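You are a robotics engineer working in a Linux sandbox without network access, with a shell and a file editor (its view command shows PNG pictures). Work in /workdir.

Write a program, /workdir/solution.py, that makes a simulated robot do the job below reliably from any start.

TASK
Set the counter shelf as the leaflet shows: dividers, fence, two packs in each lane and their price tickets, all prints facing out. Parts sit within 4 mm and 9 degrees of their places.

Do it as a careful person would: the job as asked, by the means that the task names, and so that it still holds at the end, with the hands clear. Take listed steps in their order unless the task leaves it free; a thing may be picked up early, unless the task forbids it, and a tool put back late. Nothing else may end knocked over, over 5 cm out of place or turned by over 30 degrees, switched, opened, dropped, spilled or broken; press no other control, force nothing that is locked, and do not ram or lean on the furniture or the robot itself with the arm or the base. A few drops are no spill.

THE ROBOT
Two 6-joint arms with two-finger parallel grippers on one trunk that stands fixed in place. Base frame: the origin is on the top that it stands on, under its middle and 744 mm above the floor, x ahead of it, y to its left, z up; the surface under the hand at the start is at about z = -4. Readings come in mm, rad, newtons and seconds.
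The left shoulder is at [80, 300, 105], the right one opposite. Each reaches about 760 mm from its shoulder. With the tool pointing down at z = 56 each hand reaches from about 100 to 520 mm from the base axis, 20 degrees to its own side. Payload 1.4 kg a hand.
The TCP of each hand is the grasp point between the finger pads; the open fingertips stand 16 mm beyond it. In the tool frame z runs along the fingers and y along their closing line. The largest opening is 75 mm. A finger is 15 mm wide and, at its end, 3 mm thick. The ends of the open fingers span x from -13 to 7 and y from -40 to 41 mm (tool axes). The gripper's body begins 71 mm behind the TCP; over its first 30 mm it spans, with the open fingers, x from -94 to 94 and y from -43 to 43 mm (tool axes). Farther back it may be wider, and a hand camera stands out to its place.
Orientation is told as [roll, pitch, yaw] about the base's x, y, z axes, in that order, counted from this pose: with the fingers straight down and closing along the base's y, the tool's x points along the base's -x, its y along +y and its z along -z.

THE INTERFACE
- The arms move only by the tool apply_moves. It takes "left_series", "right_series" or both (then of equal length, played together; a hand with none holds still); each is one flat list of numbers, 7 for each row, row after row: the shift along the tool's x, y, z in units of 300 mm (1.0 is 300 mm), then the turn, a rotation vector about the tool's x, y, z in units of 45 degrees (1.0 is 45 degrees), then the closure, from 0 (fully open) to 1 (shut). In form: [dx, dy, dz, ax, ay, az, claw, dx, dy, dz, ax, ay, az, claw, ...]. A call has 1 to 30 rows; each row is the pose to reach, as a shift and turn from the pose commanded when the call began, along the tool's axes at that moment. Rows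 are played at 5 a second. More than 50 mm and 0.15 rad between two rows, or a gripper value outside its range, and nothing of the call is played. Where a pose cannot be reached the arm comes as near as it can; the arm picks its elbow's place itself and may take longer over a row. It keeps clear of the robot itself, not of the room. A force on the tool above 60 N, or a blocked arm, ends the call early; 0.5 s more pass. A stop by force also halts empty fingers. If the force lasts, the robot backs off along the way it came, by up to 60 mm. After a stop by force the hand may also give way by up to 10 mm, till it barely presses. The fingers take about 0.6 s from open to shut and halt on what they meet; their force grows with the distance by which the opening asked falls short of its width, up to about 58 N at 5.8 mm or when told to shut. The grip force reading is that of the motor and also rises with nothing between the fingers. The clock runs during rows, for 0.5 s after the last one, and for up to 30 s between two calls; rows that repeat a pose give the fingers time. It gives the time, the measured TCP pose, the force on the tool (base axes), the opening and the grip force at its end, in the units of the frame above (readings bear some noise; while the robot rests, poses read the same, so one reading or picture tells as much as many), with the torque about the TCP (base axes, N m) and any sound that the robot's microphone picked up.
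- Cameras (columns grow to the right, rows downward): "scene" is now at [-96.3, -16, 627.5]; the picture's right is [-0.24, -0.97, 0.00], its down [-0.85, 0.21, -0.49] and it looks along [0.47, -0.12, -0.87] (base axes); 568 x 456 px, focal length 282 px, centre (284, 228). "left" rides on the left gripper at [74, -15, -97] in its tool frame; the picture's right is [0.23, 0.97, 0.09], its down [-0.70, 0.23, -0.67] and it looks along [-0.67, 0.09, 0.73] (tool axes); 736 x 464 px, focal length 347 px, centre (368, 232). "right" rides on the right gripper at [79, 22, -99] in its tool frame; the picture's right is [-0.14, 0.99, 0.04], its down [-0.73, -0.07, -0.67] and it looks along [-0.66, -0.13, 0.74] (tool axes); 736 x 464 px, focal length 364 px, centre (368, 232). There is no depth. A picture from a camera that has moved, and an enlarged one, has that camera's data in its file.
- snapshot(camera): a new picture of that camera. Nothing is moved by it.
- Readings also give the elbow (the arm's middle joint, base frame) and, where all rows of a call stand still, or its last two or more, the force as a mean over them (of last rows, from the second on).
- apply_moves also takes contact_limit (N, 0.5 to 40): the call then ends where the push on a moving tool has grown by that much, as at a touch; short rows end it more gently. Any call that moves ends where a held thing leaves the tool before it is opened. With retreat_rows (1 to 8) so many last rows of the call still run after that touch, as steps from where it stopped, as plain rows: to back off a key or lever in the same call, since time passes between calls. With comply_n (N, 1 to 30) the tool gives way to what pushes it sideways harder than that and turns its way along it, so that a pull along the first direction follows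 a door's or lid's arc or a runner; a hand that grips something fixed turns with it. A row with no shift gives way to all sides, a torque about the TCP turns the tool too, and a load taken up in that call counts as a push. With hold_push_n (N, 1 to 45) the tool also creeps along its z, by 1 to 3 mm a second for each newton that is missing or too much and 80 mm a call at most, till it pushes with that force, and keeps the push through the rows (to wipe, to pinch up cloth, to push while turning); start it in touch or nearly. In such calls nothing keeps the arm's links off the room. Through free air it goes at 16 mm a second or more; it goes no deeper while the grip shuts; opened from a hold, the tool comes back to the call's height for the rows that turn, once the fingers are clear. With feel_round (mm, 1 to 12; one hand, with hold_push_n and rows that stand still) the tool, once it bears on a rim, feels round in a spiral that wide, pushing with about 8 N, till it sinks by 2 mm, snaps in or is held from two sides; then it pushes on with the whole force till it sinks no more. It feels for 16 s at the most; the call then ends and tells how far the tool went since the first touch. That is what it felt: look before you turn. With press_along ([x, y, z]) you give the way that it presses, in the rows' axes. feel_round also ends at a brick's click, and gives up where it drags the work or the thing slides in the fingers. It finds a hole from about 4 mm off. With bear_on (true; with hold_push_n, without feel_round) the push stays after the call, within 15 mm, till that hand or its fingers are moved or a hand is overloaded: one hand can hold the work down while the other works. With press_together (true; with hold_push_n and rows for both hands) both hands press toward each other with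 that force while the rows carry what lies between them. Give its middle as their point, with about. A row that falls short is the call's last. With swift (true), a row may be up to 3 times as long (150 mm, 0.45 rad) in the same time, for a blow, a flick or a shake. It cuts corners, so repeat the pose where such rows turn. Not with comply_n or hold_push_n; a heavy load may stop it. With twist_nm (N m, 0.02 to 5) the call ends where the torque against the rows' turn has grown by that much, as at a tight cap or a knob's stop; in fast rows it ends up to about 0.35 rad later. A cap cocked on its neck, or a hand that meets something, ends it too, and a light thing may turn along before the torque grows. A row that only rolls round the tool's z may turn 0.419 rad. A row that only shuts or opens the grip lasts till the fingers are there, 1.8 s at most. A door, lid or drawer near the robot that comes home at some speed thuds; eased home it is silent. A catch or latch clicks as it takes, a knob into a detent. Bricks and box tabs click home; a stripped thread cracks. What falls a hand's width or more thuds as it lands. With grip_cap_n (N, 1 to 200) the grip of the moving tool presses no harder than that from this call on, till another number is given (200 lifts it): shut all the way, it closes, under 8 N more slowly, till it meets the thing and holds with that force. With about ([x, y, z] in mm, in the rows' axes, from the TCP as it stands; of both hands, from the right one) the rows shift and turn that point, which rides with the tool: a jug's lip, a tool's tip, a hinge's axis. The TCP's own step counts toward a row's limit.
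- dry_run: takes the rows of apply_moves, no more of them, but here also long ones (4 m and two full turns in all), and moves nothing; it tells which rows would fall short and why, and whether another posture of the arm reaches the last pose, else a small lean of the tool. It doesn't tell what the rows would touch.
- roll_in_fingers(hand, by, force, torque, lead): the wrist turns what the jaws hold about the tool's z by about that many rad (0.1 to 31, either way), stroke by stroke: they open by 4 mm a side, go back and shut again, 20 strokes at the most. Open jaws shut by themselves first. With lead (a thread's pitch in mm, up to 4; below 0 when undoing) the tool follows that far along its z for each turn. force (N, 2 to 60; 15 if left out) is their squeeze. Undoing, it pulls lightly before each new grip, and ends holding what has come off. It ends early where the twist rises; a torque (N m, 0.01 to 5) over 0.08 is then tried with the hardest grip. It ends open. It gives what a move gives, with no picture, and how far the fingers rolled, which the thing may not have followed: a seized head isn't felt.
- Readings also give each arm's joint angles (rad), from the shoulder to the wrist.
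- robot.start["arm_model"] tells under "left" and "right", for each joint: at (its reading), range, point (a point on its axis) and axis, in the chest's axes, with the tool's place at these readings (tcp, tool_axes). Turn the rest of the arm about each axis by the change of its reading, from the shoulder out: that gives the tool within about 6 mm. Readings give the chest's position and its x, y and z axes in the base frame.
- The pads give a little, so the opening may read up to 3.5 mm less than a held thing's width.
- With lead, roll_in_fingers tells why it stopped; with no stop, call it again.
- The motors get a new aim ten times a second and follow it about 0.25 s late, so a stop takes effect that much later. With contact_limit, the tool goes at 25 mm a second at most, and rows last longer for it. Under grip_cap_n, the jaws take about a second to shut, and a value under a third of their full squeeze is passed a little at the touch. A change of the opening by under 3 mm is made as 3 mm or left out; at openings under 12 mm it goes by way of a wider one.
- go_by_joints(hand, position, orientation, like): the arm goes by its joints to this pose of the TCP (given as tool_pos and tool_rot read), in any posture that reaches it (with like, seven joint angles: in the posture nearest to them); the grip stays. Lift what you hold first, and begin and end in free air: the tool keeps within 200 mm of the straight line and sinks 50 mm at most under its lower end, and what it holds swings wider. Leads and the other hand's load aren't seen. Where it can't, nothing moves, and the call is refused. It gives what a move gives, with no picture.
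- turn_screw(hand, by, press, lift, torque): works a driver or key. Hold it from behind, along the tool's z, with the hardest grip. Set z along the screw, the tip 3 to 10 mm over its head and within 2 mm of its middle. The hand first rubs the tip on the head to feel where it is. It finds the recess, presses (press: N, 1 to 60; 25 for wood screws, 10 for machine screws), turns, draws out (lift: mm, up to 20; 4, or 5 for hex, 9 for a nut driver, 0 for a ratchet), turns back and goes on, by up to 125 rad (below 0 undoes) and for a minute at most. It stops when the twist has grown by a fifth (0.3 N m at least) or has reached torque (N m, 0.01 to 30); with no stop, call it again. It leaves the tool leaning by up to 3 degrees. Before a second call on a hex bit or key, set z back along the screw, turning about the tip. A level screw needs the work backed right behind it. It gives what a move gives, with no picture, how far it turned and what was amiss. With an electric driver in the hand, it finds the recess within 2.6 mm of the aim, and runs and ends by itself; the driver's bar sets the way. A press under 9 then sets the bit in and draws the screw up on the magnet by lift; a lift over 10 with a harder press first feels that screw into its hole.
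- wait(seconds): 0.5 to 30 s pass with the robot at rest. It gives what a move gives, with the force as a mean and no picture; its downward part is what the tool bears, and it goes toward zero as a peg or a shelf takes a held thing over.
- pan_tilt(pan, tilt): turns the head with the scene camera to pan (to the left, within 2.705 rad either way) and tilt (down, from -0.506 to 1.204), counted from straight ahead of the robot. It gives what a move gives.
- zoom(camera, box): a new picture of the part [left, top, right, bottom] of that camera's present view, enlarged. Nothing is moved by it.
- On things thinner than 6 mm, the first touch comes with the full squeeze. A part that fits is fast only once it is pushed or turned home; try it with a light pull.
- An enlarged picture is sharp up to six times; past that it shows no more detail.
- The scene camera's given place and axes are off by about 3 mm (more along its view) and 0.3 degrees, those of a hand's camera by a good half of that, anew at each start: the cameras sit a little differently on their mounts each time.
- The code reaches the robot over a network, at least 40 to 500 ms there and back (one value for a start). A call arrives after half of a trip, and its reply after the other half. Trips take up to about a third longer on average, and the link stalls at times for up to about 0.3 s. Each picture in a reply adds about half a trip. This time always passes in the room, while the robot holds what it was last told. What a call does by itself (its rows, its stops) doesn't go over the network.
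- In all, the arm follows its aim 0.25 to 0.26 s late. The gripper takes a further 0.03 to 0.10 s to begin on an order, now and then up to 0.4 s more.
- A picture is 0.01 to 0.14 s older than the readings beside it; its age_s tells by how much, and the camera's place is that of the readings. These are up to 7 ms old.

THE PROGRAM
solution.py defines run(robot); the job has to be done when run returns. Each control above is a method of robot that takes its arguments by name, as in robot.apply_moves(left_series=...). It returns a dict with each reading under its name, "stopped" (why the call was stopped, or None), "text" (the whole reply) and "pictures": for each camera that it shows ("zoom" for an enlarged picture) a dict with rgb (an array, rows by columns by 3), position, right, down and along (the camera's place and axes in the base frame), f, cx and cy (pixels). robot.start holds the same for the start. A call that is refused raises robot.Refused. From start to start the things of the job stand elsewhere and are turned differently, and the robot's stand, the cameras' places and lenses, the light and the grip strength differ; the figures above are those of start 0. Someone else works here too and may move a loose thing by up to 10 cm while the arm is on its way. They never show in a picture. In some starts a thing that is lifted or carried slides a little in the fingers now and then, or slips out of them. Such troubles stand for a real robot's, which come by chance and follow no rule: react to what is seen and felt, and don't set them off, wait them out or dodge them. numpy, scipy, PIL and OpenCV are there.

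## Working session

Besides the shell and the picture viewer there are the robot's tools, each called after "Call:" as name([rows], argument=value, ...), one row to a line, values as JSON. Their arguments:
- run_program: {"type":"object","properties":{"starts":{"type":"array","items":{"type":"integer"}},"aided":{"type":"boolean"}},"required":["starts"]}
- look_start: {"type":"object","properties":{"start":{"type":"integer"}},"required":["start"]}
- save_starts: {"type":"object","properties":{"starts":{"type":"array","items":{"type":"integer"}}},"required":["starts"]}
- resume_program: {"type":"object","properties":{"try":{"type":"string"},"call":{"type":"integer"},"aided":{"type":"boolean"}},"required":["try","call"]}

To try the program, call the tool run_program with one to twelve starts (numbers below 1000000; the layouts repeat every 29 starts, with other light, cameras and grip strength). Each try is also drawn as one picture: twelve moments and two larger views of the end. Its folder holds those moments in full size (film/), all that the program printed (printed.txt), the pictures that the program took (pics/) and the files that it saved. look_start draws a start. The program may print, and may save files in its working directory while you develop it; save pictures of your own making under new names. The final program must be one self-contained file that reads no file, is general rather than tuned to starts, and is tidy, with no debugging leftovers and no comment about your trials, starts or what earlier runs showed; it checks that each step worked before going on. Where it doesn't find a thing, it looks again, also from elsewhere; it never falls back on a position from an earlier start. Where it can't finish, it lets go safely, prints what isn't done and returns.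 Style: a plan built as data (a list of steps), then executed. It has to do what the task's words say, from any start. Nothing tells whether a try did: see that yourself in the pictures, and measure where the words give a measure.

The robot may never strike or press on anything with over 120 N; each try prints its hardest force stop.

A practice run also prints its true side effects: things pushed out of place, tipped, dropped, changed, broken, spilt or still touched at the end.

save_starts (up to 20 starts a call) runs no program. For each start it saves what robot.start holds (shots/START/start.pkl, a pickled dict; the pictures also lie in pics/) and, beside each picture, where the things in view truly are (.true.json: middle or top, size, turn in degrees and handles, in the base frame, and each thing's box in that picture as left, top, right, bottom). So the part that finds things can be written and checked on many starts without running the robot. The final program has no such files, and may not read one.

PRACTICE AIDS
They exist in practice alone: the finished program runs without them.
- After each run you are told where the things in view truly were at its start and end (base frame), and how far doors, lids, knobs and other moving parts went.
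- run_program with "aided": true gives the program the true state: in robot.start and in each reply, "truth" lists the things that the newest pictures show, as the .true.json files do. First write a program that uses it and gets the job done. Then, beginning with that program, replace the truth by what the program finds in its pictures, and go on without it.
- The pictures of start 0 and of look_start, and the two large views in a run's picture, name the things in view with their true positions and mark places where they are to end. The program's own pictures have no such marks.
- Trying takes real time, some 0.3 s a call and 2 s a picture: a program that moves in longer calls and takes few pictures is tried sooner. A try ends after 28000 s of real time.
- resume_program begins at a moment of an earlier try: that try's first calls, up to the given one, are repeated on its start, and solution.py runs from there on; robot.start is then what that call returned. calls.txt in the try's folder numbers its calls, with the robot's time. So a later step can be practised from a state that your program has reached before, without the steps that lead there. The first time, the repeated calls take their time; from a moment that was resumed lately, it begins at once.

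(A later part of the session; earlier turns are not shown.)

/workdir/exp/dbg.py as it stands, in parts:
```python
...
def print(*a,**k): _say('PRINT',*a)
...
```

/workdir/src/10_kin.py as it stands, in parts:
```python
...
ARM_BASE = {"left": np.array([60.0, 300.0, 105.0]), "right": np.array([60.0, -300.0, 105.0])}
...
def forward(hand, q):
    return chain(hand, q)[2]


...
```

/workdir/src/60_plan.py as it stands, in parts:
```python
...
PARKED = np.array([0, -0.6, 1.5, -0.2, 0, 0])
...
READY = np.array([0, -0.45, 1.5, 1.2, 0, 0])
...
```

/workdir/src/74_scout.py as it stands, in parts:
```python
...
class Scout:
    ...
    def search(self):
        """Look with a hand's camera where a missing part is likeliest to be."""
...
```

```bash
cd /workdir && cat exp/dbg.py && cat dev/ed.py && cat dev/mkd.sh dev/par.sh && ls runs | tail -30
```

```text
# ---- debug layer (not in the final file)
import pickle, traceback, time
np.set_printoptions(precision=1, suppress=True, linewidth=220)
class D: w=None; t=0; n=0; truth=[]; fit=None; calls=0; last=None; limit=99; steps=0
def _wrap(cls,name,after):
    f=getattr(cls,name)
    def g(self,*a,**k):
        try: r=f(self,*a,**k)
        except Setback: after(self,'FAIL',*a,**k); raise
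        after(self,r,*a,**k); return r
    setattr(cls,name,g)
def _p6(T): return np.r_[T[:3,3],np.degrees(vector_of(T[:3,:3]))]
def _say(*a):
    with open('log.txt','a') as f: _print(f'{D.t:6.0f} c{D.calls}',*a,file=f)
_print=print
def print(*a,**k): _say('PRINT',*a)
_KIND={'shelf divider':'divider','front fence':'fence','tape pack':'red pack','crayon box':'yellow pack','chalk box':'blue pack','glue stick pack':'orange pack'}
class _Spy:
    def __init__(s,r): s._r=r; s.start=r.start; s.Refused=r.Refused
    def __getattr__(s,n):
        f=getattr(s._r,n)
        def g(*a,**k):
            D.calls+=1; r=f(*a,**k)
            with open('replies.pkl','ab') as o: pickle.dump((D.calls,n,k,{a:b for a,b in r.items() if a not in('pictures','truth')},{c:{a:b for a,b in p.items() if a!='rgb'} for c,p in r.get('pictures',{}).items()}),o)
            if r.get('truth'):
                D.truth=r['truth']
                with open('truth.txt','a') as o: _print(D.calls,__import__('json').dumps(r['truth']),file=o)
            if r.get('stopped'): _say('STOPPED',r['stopped'])
            for line in r.get('text','').splitlines():
                if any(w in line.lower() for w in ('sound','thud','click','heard')): _say('SOUND',line[:200])
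            return r
        return g
def _judge(robot):
    seen=[]
    w=D.w.world; rig=D.w.rig
    if not w.lanes: return
    for part in ([(85,120),(-70,-55),(20,50)],[(85,120),(-190,-60),(20,50)],[(-160,160),(-80,80),(0,130)]):
        rig.close_view(boxes(part).placed(w.shelf.at,w.shelf.scale)); t=D.truth
        for x in (t['things'] if isinstance(t,dict) else t):
            if not any(x['name']==y['name'] and np.allclose(x.get('centre',0),y.get('centre',0),atol=2) for y in seen): seen.append(x)
    sh=[x for x in seen if x['name']=='counter shelf']
    if not sh: return
    sh=sh[0]; k=sh['size'][0]/285.6; S=pose((*sh['centre'][:2],sh['foot_top_z'][0]),rot_z(math.radians(sh['yaw']))); out=[]; good=0
    for st in build_plan(w.lanes):
        name=(st.colour+' ' if st.colour else '')+st.kind; best=None
        for x in seen:
            if _KIND.get(x['name'],x['name'].replace(' price',''))==name:
                d=apply(inverse(S),x['centre'])-np.array([st.x*k,st.y*k,15*k+x['size'][2]/2]); a=(x['yaw']-sh['yaw']+180)%360-180
                if st.kind in('divider','fence'): a=(a+90)%180-90
                if best is None or np.linalg.norm(d)<np.linalg.norm(best[0]): best=(d,a,x['tilt'])
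        ok=best is not None and np.linalg.norm(best[0])<3.6 and abs(best[1])<8 and best[2]<8; good+=ok
        _say('JUDGE',name,best,ok)
        if not ok and len(out)<2: out.append(f'{name} {best and (best[0].round(1).tolist(),*best[1:])}')
    _print('judge',good,out[:5])
def _shot(fit,tag):
    D.n+=1
    for k,v in enumerate(fit.views):
        im=v.rgb.copy(); P,W,B,_=fit.edges(v)
        if len(P):
            _,o,c=v.edge_offsets(P,W,B,2); g=c*np.exp(-(o/1.2)**2)>.4
            for u,ok in zip(v.pixels(P),g): cv2.circle(im,tuple(map(int,u*16)),12,(0,255,0) if ok else (255,0,255),-1,cv2.LINE_AA,4)
        cv2.imwrite(f'f{D.n:03d}{tag}{k}.jpg',im[:,:,::-1],[1,80])
    return f'#{D.n} s{fit.support:.2f}/{fit.seen}'
def _set(s,r,*a,**k): D.fit=s
_wrap(Fit,'refine',_set); _wrap(Fit,'search',_set)
def _read(s,r,*a): D.t=r['time']; D.last=r
_wrap(Rig,'read',_read)
def _init(s,r,*a): D.w=s
_wrap(Worker,'__init__',_init)
def _err(part,at):
    """estimate minus truth, in the shelf's axes"""
    t=D.truth; t=t['things'] if isinstance(t,dict) else t; w=D.w.world
    for x in t:
        if x['name']=='counter shelf' and 'centre' in x: D.sh=x
    c=[x for x in t if 'centre' in x and _KIND.get(x['name'],x['name'].replace(' price',''))==str(part)]
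    if not c or at is None or not hasattr(D,'sh'): return ''
    k=D.sh['size'][0]/285.6; S=pose((*D.sh['centre'][:2],D.sh['centre'][2]-64*k),rot_z(math.radians(D.sh['yaw'])))
    mine=(inverse(w.shelf.at)@at)[:3,3]*k/w.shelf.scale
    d,x=min(((mine-apply(inverse(S),x['centre']),x) for x in c),key=lambda e:np.linalg.norm(e[0]))
    return f"ERR {d} t{x['tilt']}"
_ch=lambda:D.fit.change[:6]*[1,1,1,57,57,57]
_wrap(Arm,'locate',lambda s,r,v,sc,noise:_say('  locate' if noise>1 else '  shelf',s.hand[0],r,_shot(D.fit,'loc') if not r or s.sightings<6 or noise<1 else f's{D.fit.support:.2f}/{D.fit.seen}',_ch()))
_wrap(Arm,'watch_part',lambda s,r,*a:_say('  part',r,s.errors[SLIDE]*[1,1,1,57,57,57]))
_wrap(Scout,'watch_shelf',lambda s,r,*a:(r=='FAIL' or D.fit.support<.65 or np.abs(D.fit.change[:2]).max()>.6) and _say('  watch',_shot(D.fit,'w'),D.fit.change[[0,1,5]]*[1,1,57]))
_wrap(Scout,'refit',lambda s,r,p,*a,**k:_say('  refit',p,r,_shot(D.fit,'re'),_ch(),f'front {p.front:.1f}',p.seat is not None and _p6(p.seat),_err(p,p.at)))
def _hold(s,r,*a,**k):
    m=s.move; T=m.arm.tool()@m.arm.held()
    _say('  hold',m.part.kind,_p6(m.arm.held()@m.grip.tool),'foot',_p6(inverse(m.target.at@pose(-UP*m.part.half[2]))@T@pose(-UP*m.part.half[2])),_err(m.part,T),'F',D.last[m.arm.hand+'_force'])
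_wrap(Worker,'check_hold',_hold)
_wrap(Rig,'glide',lambda s,r,arm,P:_say('  glide',len(P),'off',(arm.tool(arm.q)-arm.tool(P[-1]))[:3,3],'trim',s.trim[arm]))
_wrap(Rig,'open_to',lambda s,r,arm,o,*a:_say('  open',round(o,1),arm.opening,D.last[arm.hand+'_grasp_force']))
_wrap(Scout,'survey',lambda s,r,*a:_say('survey missing',[str(p) for p in s.world.missing]))
_wrap(Scout,'search',lambda s,r,*a:_say('search missing',[str(p) for p in s.world.missing]))
_choose=choose_move
def choose_move(world,arms,parts,*a,**k):
    m=_choose(world,arms,parts,*a,**k); D.n+=1
    pickle.dump(_plain((world,arms,parts,a)),open(f'state{D.n:03d}.pkl','wb')) if m is None else 0
    _say('MOVE',parts[0],m and (m.arm.hand,'shelf' if m.target.seat is not None else 'relay',round(float(m.cost),1),m.source and m.source.at[:2,3].round().tolist(),m.target.at[:2,3].round().tolist(),'z',m.grip.tool[:3,2].round(2).tolist(),'y',m.grip.tool[:3,1].round().tolist()))
    return m
def _plain(o):
    if isinstance(o,(World,Arm,Thing,Boxes,Shape,Grip,Move,Site)): return {'__c':type(o).__name__,'__id':id(o),**{k:_plain(v) for k,v in vars(o).items() if k!='is_allowed'}}
    if isinstance(o,(list,tuple)): return [_plain(v) for v in o]
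    return o
_carry=work_at
class _Stop(BaseException): pass
def work_at(worker,step,*a):
    if step.is_done(worker.world): return True
    if D.steps>=D.limit: raise _Stop
    D.steps+=1; r=_carry(worker,step,*a); _say('STEP',step.kind,step.colour,step.is_done(worker.world)); return r
_run=run
def run(robot):
    spy=_Spy(robot); pickle.dump(robot.start,open('start.pkl','wb'))
    try: _run(spy)
    except _Stop: pass
    except Exception: traceback.print_exc(file=__import__('sys').stdout,limit=-3); _say(traceback.format_exc())
    for a in D.w.rig.arms: _say(a.hand,a.errors[:20]*np.repeat([1000,1,1000,1,1000],[8,3,3,3,3]))
    _print('cpu',round(time.process_time()),'calls',D.calls)
    if D.truth:
        _judge(robot); robot.pan_tilt(pan=2.6,tilt=-.5)
import glob
def F(f): return glob.glob(f'/workdir/src/{f}*')[0] if f[0].isdigit() else '/workdir/'+f
def sub(f,a,b,c=1):
    f=F(f); s=open(f).read(); assert a in s,(f,a); open(f,'w').write(s.replace(a,b,c))
def span(f,a,b,new):
    """replace from a up to (not including) b; b=None: to the end"""
    f=F(f); s=open(f).read(); i=s.index(a); j=len(s) if b is None else s.index(b,i+1); open(f,'w').write(s[:i]+new+s[j:])
#!/bin/bash
cd /workdir; cat src/*.py exp/dbg.py > solution.py; echo "D.limit=${1:-99}" >> solution.py; python -c "import solution"
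#!/bin/bash
export OMP_NUM_THREADS=1 OPENBLAS_NUM_THREADS=1; cd /workdir; python dev/$1.py $(seq 0 14) >/tmp/a 2>&1 & python dev/$1.py $(seq 15 28) >/tmp/b 2>&1; wait; cat /tmp/a /tmp/b
029_start5
030_start0
031_start0
031_start14
031_start4
031_start7
032_start29
032_start30
032_start35
032_start37
032_start40
032_start41
032_start42
032_start44
032_start46
032_start47
032_start48
032_start53
033_start1
033_start10
033_start12
033_start13
033_start15
033_start16
033_start2
033_start3
033_start5
033_start6
033_start8
033_start9
```

```bash
cd /workdir && cat dev/p1.py dev/p2.py && cat exp/e30.py | head -80
```

```text
from s3 import *
def setup(s):
    W=pickle.load(open(f'dev/cache/w{s}.pkl','rb')); v=sview(s); TT=tthings(v,s); d=(W.shelf.at-TT[0].at)[:3,3]
    for t in TT[1:]:
        P=[p for p in W.parts if (t.kind,t.colour)==(p.kind,p.colour)]
        if not P: continue
        p=min(P,key=lambda p:40 if p.at is None else np.linalg.norm((t.at-p.at)[:2,3]+d[:2]))
        p.at=shifted(t.at,d); p.at[2,3]=TABLE+p.half[2]+6*p.scale*(p.kind!='pack')
    st=pickle.load(open(f'shots/{s}/start.pkl','rb'))
    arms=[Arm(h,inverse(forward(h,qread(st,h)))@camera_pose(st['pictures'][h]),lambda a,q:Room(W,a).gaps([q],20)[0,4]>7) for h in HANDS]
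    for a in arms: a.q=PARKED
    return W,arms
if __name__=='__main__':
  for s in map(int,sys.argv[1:]):
    W,arms=setup(s); o=f'{s:2d} {math.degrees(yaw_of(W.shelf.at)):4.0f} '; t0=time.time()
    for st in build_plan(W.lanes):
        P=[p for p in W.parts if (p.kind,p.colour)==(st.kind,st.colour) and p.seat is None]; o+=st.kind[0]
        for n in range(3):
            m=choose_move(W,arms,P,st.seat(P[0]))
            if m is None: o+='NONE'; p=P[0]; break
            p=m.part; p.at=m.target.at; o+=m.arm.hand[0].upper()
            for a in arms: a.q=PARKED
            m.arm.q=m.target.postures(m.arm,m.grip,.05)[1]
            if m.target.seat is not None: o+=f'{m.cost:.0f}'; break
        o+=' '; p.seat=st.seat(p); W.move_shelf(W.shelf.at)
    print(o,round(time.time()-t0),flush=True)
from p1 import *
def why(r,p,G,site):
    best=[]
    for g in G:
        Q=site.postures(r.arm,g,.05)
        if Q is None: continue
        gp=r.gaps(Q,g.width+LEAST_PLAY,p.body(inverse(g.tool))); gp[:3,0]=60; best.append((gp.min(),gp.min(0).round().astype(int),gp.argmin(0)))
    b=max(best,key=lambda e:e[0],default=None)
    return '-' if b is None else f'ok{sum(e[0]>0 for e in best)}' if b[0]>3 else f'{b[1]}{b[2]}'
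for s in map(int,sys.argv[1:]):
    W,arms=setup(s); rnd=np.random.default_rng(s+int(os.environ.get('SEED',0))*100)
    for a in arms: a.errors[:6]=rnd.normal(size=6)*.025; a.errors[8:11]=rnd.normal(size=3)*4
    t0=time.time(); N=0
    for st in build_plan(W.lanes):
        P=[p for p in W.parts if (p.kind,p.colour)==(st.kind,st.colour) and p.seat is None]
        for n in range(5):
            m=choose_move(W,arms,P,st.seat(P[0])) or print(f'<{s} clear {P[0]}>',end='') or choose_clearing_move(W,arms,P[0])
            if m is None or n==4:
                p=P[0]; G=grips_on(p); R=[Room(W,a,[p]) for a in arms]
                print(s,p,n,p.at[:2,3].round(),'take',[why(r,p,G,Site(W,p,p.at)) for r in R],'put',[why(r,p,G,Site(W,p,W.shelf.at@st.seat(p))) for r in R],len(W.free_poses(p,Boxes())))
                break
            p=m.part; N+=1; p.at=m.target.at
            for a in arms: a.q=PARKED
            m.arm.q=m.target.postures(m.arm,m.grip,.05)[1]
            if m.target.seat is not None: break
        p.seat=st.seat(p); W.move_shelf(W.shelf.at)
    print(f'[{s}:{N-16} {time.time()-t0:.0f}s]',end=' ')

def _V(v): return (dict(rgb=cv2.imencode('.png',v.rgb)[1],f=v.f,cx=v.centre[0]+.5,cy=v.centre[1]+.5),v.at,(v.blockers.centres,v.blockers.axes,v.blockers.halves),v.white)
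def _run(robot):
    w=Worker(robot); W=w.world; rig=w.rig; rnd=np.random.default_rng(int(robot.start['pictures']['scene']['rgb'].sum())%99991)
    for a in rig.arms: rig.wake(a)
    w.survey(); first=_V(W.balance(rig.sharp_overview()))
    for a in rig.arms: w.calibrate(a)
    c=list(rnd.permutation(COLOURS)); out=[]; fallen=[]
    for name in ['divider','fence',c[0]+' pack',c[2]+' ticket',c[1]+' pack',c[3]+' ticket']:
      try:
        P=[p for p in W.loose if str(p)==name]
        if not P: continue
        p=P[rnd.integers(len(P))]
        with suppress(Setback): w.watch_shelf()
        st=[s for s in build_plan(W.lanes) if str(s)==name][0]
        m=choose_move(W,rig.arms,[p],st.seat(p))
        if m is None: continue
        w.take(m); arm=m.arm
        route=Room(W,arm).route(arm.q,w.postures(m.target)[3],arm.opening,arm.load())
        Q=[q for a,b in zip(route,route[1:]) for q in steps_between(arm.hand,a,b)]
        n=rnd.integers(1,5) if rnd.random()<.7 else rnd.integers(1,len(Q)+1)
        while n>1 and arm.tool(Q[:n][-1])[2,3]>260: n-=1
        rig.follow(arm,Q[:n]); at=arm.tool()@arm.held()
        rig.open_to(arm,75); arm.hold(None); rig.bear(arm,0); robot.wait(seconds=1)
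        pad=p.body(pose((*at[:2,3],20),at[:3,:3])).grown(15); W.clutter=W.clutter+pad
        w.park(); spot=np.array([*at[:2,3],15.])
        views=[W.balance(rig.close_view(boxes([(-1,1)]*3).grown((130+p.half[0],130+p.half[0],30)).placed(pose(spot))))]
        t=D.truth; t=t['things'] if isinstance(t,dict) else t
        t=[x for x in t if 'centre' in x and _KIND.get(x['name'],x['name'].replace(' price',''))==name]
        t=max(t,key=lambda x:x['tilt']+min([np.linalg.norm(o.at[:3,3]-x['centre']) for o in W.parts if o.at is not None and str(o)==name]+[200]),default=None)
        if t: spot=np.array(t['centre'])+rnd.normal(size=3)*10
        eyes=[views[0].eye]; B=bodies(W.known); pts=spot+SIGNS*(40,40,5)+(0,0,10)
        for _ in range(2):
            views.append(w.look(w.go_to_lookout(lambda v:v.sees(pts,B,40).mean()**2*min(np.linalg.norm(unit(v.eye-spot)-unit(e-spot)) for e in eyes)**.5/np.linalg.norm(v.eye-spot)))); eyes.append(views[-1].eye)
        out.append(dict(name=name,index=W.parts.index(p),at=at,truth=t,all=D.truth,views=[_V(v) for v in views],first=first if not out else None,things=[(x.kind,x.colour,x.at,x.scale,x.hue) for x in (W.shelf,W.leaflet,W.sign,*W.parts)],walls=(W.walls.centres,W.walls.axes,W.walls.halves)))
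        _print(name,at[:3,3].round(),t and (t['centre'],t['tilt']))
        pickle.dump(out,open('fallen.pkl','wb'))
      except Setback as s:
        _print('setback',name,s); w.back_off()
        for a in rig.arms:
            if a.part: rig.open_to(a,75); a.hold(None)
    if rnd.random()<.3:
        w.park(); L,R=rig.arms; C=np.array([300.,0,340])
        def tool(z,x,at): z=unit(np.array(z,float)); y=unit(np.cross(z,x)); return pose(at,np.column_stack([np.cross(y,z),y,z]))
        rig.travel(L,[L.q,posture('left',tool((1,-1,0),(0,0,1),C))]); rig.open_to(L,46); rig.open_to(R,14)
        for z in ((1,1,0),(.2,1,0)):
            z=unit(np.array(z,float)); rig.travel(R,[R.q,posture('right',tool(z,(0,0,1),C-110*z))])
            Q=[posture('right',tool(z,(0,0,1),C-d*z)) for d in range(105,0,-5)]
            _print([int(gripper_body(14).placed(forward('right',q)).clearance(gripper_body(46).placed(forward('left',L.q)),99).min()) for q in Q],robot.dry_run(**rig.series(R,Q))['text'][:330])
_judge=lambda r:0
```

```bash
cd /workdir && python - <<'E'
import re,glob,numpy as np
L=[];S=[]
for f in sorted(glob.glob('runs/03[23]_*/log.txt')):
    low=[]
    for l in open(f):
        m=re.search(r'(c\d+)\s+(locate|shelf) (\w) (\w+) .*s(\d\.\d\d)/(\d+)',l)
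        if m:
            (L if m[2]=='locate' else S).append((float(m[5]),int(m[6])))
            if float(m[5])<.52 and int(m[6])>150: low.append(f'{m[1]}{m[2][0]}{m[5]}/{m[6]}')
    print(f[5:-8],low[:8],len(low))
for A in (L,S):
    A=np.array(A); print(len(A),np.percentile(A[:,0],[.1,1,5,25,50,75]),np.percentile(A[:,1],[.1,1,5,25,50,75]))
E
grep -n "" runs/033_start2/log.txt | sed -n 1,45p | cut -c1-170
```

```text
032_start29 ['c166l0.51/478', 'c245l0.50/1066', 'c247l0.44/1027', 'c249l0.47/810', 'c331l0.49/678', 'c333l0.47/552', 'c872l0.46/291', 'c1460l0.51/225'] 26
032_start30 [] 0
032_start35 ['c589l0.48/616', 'c669l0.50/251', 'c676l0.43/300', 'c678l0.45/299', 'c680l0.44/295', 'c1314l0.43/377', 'c1316l0.44/341', 'c1318l0.48/292'] 11
032_start37 ['c657l0.49/296', 'c660l0.46/268', 'c1323l0.49/386'] 3
032_start40 [] 0
032_start41 ['c911l0.45/1140', 'c1434l0.19/157', 'c1442l0.17/205', 'c1447l0.44/163', 'c1564l0.51/1198', 'c1624l0.30/472', 'c1631l0.30/358'] 7
032_start42 ['c80l0.50/368', 'c909l0.48/358', 'c999l0.51/669', 'c1219s0.49/278'] 4
032_start44 ['c1770s0.35/272'] 1
032_start46 ['c648l0.42/182', 'c650l0.44/184', 'c652l0.43/185'] 3
032_start47 ['c1694l0.48/557'] 1
032_start48 ['c647l0.43/268', 'c650l0.39/245', 'c653l0.41/243', 'c662l0.47/438', 'c2807l0.48/514', 'c2821l0.46/382', 'c2825l0.49/472', 'c2831l0.50/483'] 11
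032_start53 ['c650l0.46/273', 'c652l0.49/249', 'c655l0.49/258', 'c671l0.38/482', 'c673l0.30/511', 'c675l0.38/436', 'c927l0.50/527', 'c957l0.47/340'] 8
033_start1 [] 0
033_start10 ['c167l0.47/208', 'c361l0.50/624', 'c363l0.49/526'] 3
033_start12 [] 0
033_start13 ['c105l0.50/517'] 1
033_start15 [] 0
033_start16 [] 0
033_start2 ['c141l0.43/830'] 1
033_start3 [] 0
033_start5 ['c143l0.45/219', 'c145l0.19/265'] 2
033_start6 ['c105l0.42/211'] 1
033_start8 [] 0
033_start9 [] 0
3119 [0.   0.   0.5  0.68 0.74 0.8 ] [   0.     0.   101.9  368.   632.  1046.5]
1097 [0.35096 0.5296  0.6     0.68    0.74    0.79   ] [ 54.288  86.    123.8   248.    368.    515.   ]
1:    38 c27 survey missing []
2:    52 c46   locate l True #1 s0.77/2289 [ 12.   12.9 -13.5   3.4   3.4  -0.4]
3:    58 c49   locate l True #2 s0.76/1767 [ 3.4 -1.3 -7.3  0.6  0.9 -0. ]
4:    64 c52   locate l True #3 s0.73/2402 [ 2.5 10.9  3.6 -0.2  0.1  0.1]
5:    70 c55   locate l True #4 s0.70/1944 [ 2.  -1.9 -2.1 -0.1  0.3  0.2]
6:    78 c58   locate l True #5 s0.81/1112 [ 0.2 -3.8  1.5 -0.3  0.1 -0.4]
7:    90 c62   locate r True #6 s0.81/2054 [ 3.   7.4  3.8  2.  -1.5 -2. ]
8:    95 c65   locate r True #7 s0.78/2076 [-1.9 -1.3 -2.8 -0.5  0.1 -0.2]
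9:   103 c68   locate r True #8 s0.79/1645 [-6.5  0.4  3.1  0.8  0.2 -0.2]
10:   109 c71   locate r True #9 s0.77/1559 [-2.6 -7.8 -5.2 -0.6  0.5  0.1]
11:   115 c74   locate r True #10 s0.84/1513 [ 0.2  1.9  3.7  0.5  0.1 -0.1]
12:   115 c113 MOVE divider ('right', 'shelf', 1.5, [235.0, 80.0], [360.0, -216.0], 'z', [-0.17, -0.0, -0.98], 'y', [0.0, 1.0, 0.0])
13:   137 c116   open 14.8 15.2 0.1
14:   137 c117   locate r True s0.82/1590 [-0.4 -0.5 -0.9 -0.3  0.2 -0.1]
15:   137 c117   refit divider True #12 s0.82/96 [ 1.  -0.   0.5 -0.  -0.   0.1] front 0.0 False ERR [-0.  -0.   0.4] t0
16:   141 c118   glide 6 off [-0.4 -0.5 -0.2] trim [0.  0.  0.3]
17:   141 c119   locate r True s0.82/1341 [-0.8  0.1 -0.2 -0.2  0.2  0. ]
18:   141 c119   refit divider True #13 s0.75/61 [-0.2  0.1 -0.  -0.  -0.  -0.1] front 0.0 False ERR [0.1 0.2 0.4] t0
19:   146 c120   glide 7 off [0.3 1.6 1.9] trim [0.1 0.2 0.3]
20:   146 c121   locate r True s0.82/1078 [-1.   0.5 -0.2 -0.2  0.1  0.1]
21:   146 c121   refit divider True #14 s0.63/83 [ 0.5  0.5  0.  -0.   0.  -0.2] front 0.0 False ERR [ 0.5 -0.4  0.4] t0
22:   149 c122   open 0 3.0 36.5
23:   153 c123   glide 6 off [-0.3  0.   0.1] trim [ 0.  -0.6  0.5]
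24:   158 c126   open 75 74.9 0.1
25:   174 c132   locate l True s0.76/2082 [ 1.9 -0.2  1.6  0.1 -0.2 -0.1]
26:   188 c135   locate r True s0.82/928 [-3.8  3.  -0.2  0.2  0.   0.1]
27:   188 c136 MOVE fence ('right', 'shelf', 2.5, [244.0, -139.0], [391.0, -143.0], 'z', [0.0, 0.0, -1.0], 'y', [-0.0, -1.0, -0.0])
28:   199 c139   watch #16 s0.72/278 [-1.9 -1.  -0.2]
29:   202 c140   open 21.5 22.0 1.3
30:   202 c141   locate r True s0.43/830 [-2.  -3.8 -0.8  0.1  0.2 -0.2]
31:   202 c141   refit fence True #17 s0.83/152 [-0.4 -0.7  0.3 -0.   0.  -0.1] front 0.0 False ERR [-0.5 25.  -0.7] t0
32:   206 c142   glide 8 off [11.9  4.8  3.3] trim [ 0.1 -0.6  0.3]
33:   212 c143   glide 13 off [ 1.  -0.5 -0.6] trim [ 0.1 -0.6  0.3]
34:   212 c145   watch #18 s0.22/825 [3.  7.4 0.2]
35:   212 c145 MOVE orange pack ('right', 'shelf', 1.5, [490.0, -179.0], [301.0, -66.0], 'z', [0.0, 0.0, -1.0], 'y', [1.0, 0.0, 0.0])
36:   223 c149   watch #20 s0.83/936 [5.1 7.8 3.4]
37:   223 c150 MOVE red ticket ('right', 'shelf', 0.7, [295.0, -361.0], [406.0, -243.0], 'z', [-0.17, -0.0, -0.98], 'y', [0.0, 1.0, 0.0])
38:   236 c154   open 11.6 11.8 0.0
39:   236 c155   locate r True s0.76/730 [ 0.4 -3.7 -0.6 -0.2  0.4  0. ]
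40:   236 c155   refit red ticket True #22 s0.85/59 [ 0.1 -0.9  0.1  0.   0.  -0.8] front 0.9 False ERR [-0.4 -0.8 -0.6] t0
41:   240 c156   glide 4 off [-0.4 -0.2 -0.1] trim [ 0.1 -0.6  0.3]
42:   240 c157   locate r True s0.74/696 [ 0.3 -0.1 -0.  -0.   0.2  0.1]
43:   240 c157   refit red ticket True #23 s0.81/64 [ 0.1  0.6 -0.1 -0.   0.  -0.1] front 0.9 False ERR [ 0.2 -1.  -0.8] t0
44:   244 c158   glide 5 off [ 0.1 -1.   0.6] trim [ 0.2 -0.6  0.3]
45:   244 c159   locate r True s0.72/648 [ 0.6  0.   0.2 -0.   0.1  0.1]
```

```bash
cd /workdir && cp -r src dev/old/src_033 && cat dev/s3.py dev/f1.py dev/f2.py dev/w1.py | cut -c1-260 && cat src/*.py > /tmp/sol.py && cd /tmp && python - <<'E'
from sol import *
np.set_printoptions(precision=2,suppress=True)
for q in (READY,PARKED,(0,-.1,1.8,1.44,0,0),(0,0.05,1.6,1.45,0,0),(0,0.1,1.5,1.45,0,0),(0,0,1.6,1.4,0,0),(0,-.15,1.7,1.4,0,0)):
    T=forward('left',np.array(q)); print(q,T[:3,3]-ARM_BASE['left']*(1,1,0),T[:3,2])
E
```

```text
from s2 import *
def cropv(v,p,r,n=330):
    u=v.pixels(np.array(p,float)); k=v.f/v.local(np.array(p,float))[2]; z=n/(2*r*k)
    g=np.stack(np.meshgrid(np.arange(n),np.arange(n)),-1); w=View(dict(rgb=v.sample((g-n/2)/z+u),f=v.f*z,cx=0,cy=0),v.at,v.blockers); w.centre=(v.centre-u)*z+n/2; return w
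def showfit(v,th,at,B=Boxes(),r=70,im=None,w=None):
    w=w or cropv(v,at[:3,3],r); im=w.rgb.copy() if im is None else im
    R=th.shape.in_sight(v,at,th.scale,B)
    if len(R):
        _,o,c=v.edge_offsets(R[:,:3],R[:,3:6],R[:,6:9],2); g=c*np.exp(-(o/1.2)**2)>.4
        draw(w,R[g,:3],im,(0,255,0)); draw(w,R[~g,:3],im)
    return im
if __name__=='__main__':
  ims=[]
  for s,kind,col,i in [(8,'divider',None,0),(22,'divider',None,1),(22,'ticket','red',0),(24,'ticket','yellow',0),(8,'ticket','yellow',0),(10,'fence',None,0),(22,'fence',None,0),(1,'pack','orange',0),(13,'pack','yellow',0),(0,'pack','blue',0)]:
    v=sview(s); C=find_colours(v); TT=tthings(v,s); sh=TT[0]
    f=Fit([v],sh.shape,sh.at,sh.scale,freedom((5,5,0),(0,0,.02),.01)).search(); D=f.at@inverse(sh.at)
    for t in TT: t.at=D@t.at; t.scale=f.scale
    t=[t for t in TT if (t.kind,t.colour)==(kind,col)][i]
    c=candidates(v,t,TABLE+RACK_FLOOR*f.scale*(kind!='pack'),C,[sh],12)
    e=min(c,key=lambda e:np.linalg.norm((e[1]-t.at)[:2,3])); print(s,t,(e[1]-t.at)[:3,3],e[0],e[2:],paint(v,t,t.at,C,Boxes()))
    ims.append(showfit(v,t,e[1] if np.linalg.norm((e[1]-t.at)[:2,3])<20 else t.at,r=t.half.max()*1.1+15))
  mont(ims,'v/a.png',5)
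from lib import *
def mk(v):
    p=dict(v[0]); p['rgb']=cv2.imdecode(p['rgb'],1); w=View(p,v[1],Boxes(*v[2])); w.white=v[3]; return w
def cases(pat='033*'):
    for f in sorted(glob.glob(f'runs/{pat}/fallen.pkl'),key=lambda f:int(f.split('start')[1].split('/')[0])):
        for k,c in enumerate(pickle.load(open(f,'rb'))): yield f.split('start')[1].split('/')[0],c
def cropv(v,p,r,n=330):
    u=v.pixels(np.array(p,float)); k=v.f/v.local(np.array(p,float))[2]; z=n/(2*r*k)
    g=np.stack(np.meshgrid(np.arange(n),np.arange(n)),-1); w=View(dict(rgb=v.sample((g-n/2)/z+u),f=v.f*z,cx=0,cy=0),v.at,v.blockers); w.centre=(v.centre-u)*z+n/2; return w
if __name__=='__main__':
    ims=[]
    for s,c in cases():
        if c['name']==sys.argv[1] and s in sys.argv[2:]:
            for v in c['views']: ims.append(cropv(mk(v),c['truth']['centre'],80,240).rgb)
    mont(ims,'v/a.png',6)
from f1 import *
def build(c):
    T=[]
    for k,col,at,sc,hue in c['things']: t=Thing(k,col,at,sc); t.hue=hue; T.append(t)
    return T[3+c['index']],[t for t in T if t.at is not None],[mk(v) for v in c['views']]
if __name__=='__main__':
    part_no,parts=map(int,sys.argv[1].split('/')); res={}
    for n,(s,c) in enumerate(cases()):
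        if n%parts!=part_no or (sys.argv[2:] and not any(a==str(n) or a in c['name'] for a in sys.argv[2:])): continue
        p,known,views=build(c); t0=time.time()
        m,at=find_anyhow(views,p,known,c['at'][:3,3]); t=c['truth'] if s!='5' else None; res[n]=(m,at)
        tilt=at is not None and round(math.degrees(math.acos(abs(at[2,2]))))
        print(n,s,c['name'].split()[-1][:4],f'{m:.2f}',tilt,t and at is not None and (min(t['tilt'],180-t['tilt']),round(float(np.linalg.norm((at[:3,3]-t['centre'])[:2])))),end=' | ',flush=True)
        pickle.dump(res[n],open(f'dev/cache/fall{n}.pkl','wb'))
from s3 import *
for s in map(int,sys.argv[1:]):
    W=World(); t0=time.time()
    for n in 'AB':
        v=sview(s,n)
        if v is None or not W.missing: break
        W.take_in_fixtures(v,v.whole); W.take_in_parts(v)
    v=sview(s); TT=tthings(v,s); d=(W.shelf.at-TT[0].at)[:3,3]; o=''
    for p in W.parts:
        if p.at is None: o+=f' MISS({p})'; continue
        tr=[t for t in TT if (t.kind,t.colour)==(p.kind,p.colour)]
        if not tr: continue
        t=min(tr,key=lambda t:np.linalg.norm((t.at-p.at)[:2,3]+d[:2])); e=np.linalg.norm((t.at-p.at)[:2,3]+d[:2]); a=math.degrees(wrap(yaw_of(t.at)-yaw_of(p.at)))
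        if e>9 or 5<abs(a)<175: o+=f' OFF({p} {e:.0f} {a:.0f})'
        elif p.colour and abs(a)>90 and p.front>0: o+=f' FLIP({p} {p.front:.2f})'
    print(s,n,round(time.time()-t0),W.sign.at is not None and W.sign.at[:2,3].round().tolist(),len(W.clutter),o,flush=True)
    pickle.dump(W,open(f'dev/cache/w{s}.pkl','wb'))
[ 0.   -0.45  1.5   1.2   0.    0.  ] [247.15   0.   331.52] [ 0.78  0.   -0.63]
[ 0.  -0.6  1.5 -0.2  0.   0. ] [213.99   0.   677.66] [0.64 0.   0.76]
(0, -0.1, 1.8, 1.44, 0, 0) [200.71   0.   155.28] [ 0.  0. -1.]
(0, 0.05, 1.6, 1.45, 0, 0) [248.2    0.   167.21] [ 0.04  0.   -1.  ]
(0, 0.1, 1.5, 1.45, 0, 0) [271.17   0.   177.22] [ 0.09  0.   -1.  ]
(0, 0, 1.6, 1.4, 0, 0) [257.     0.   177.75] [ 0.14  0.   -0.99]
(0, -0.15, 1.7, 1.4, 0, 0) [226.8    0.   186.87] [ 0.19  0.   -0.98]
```

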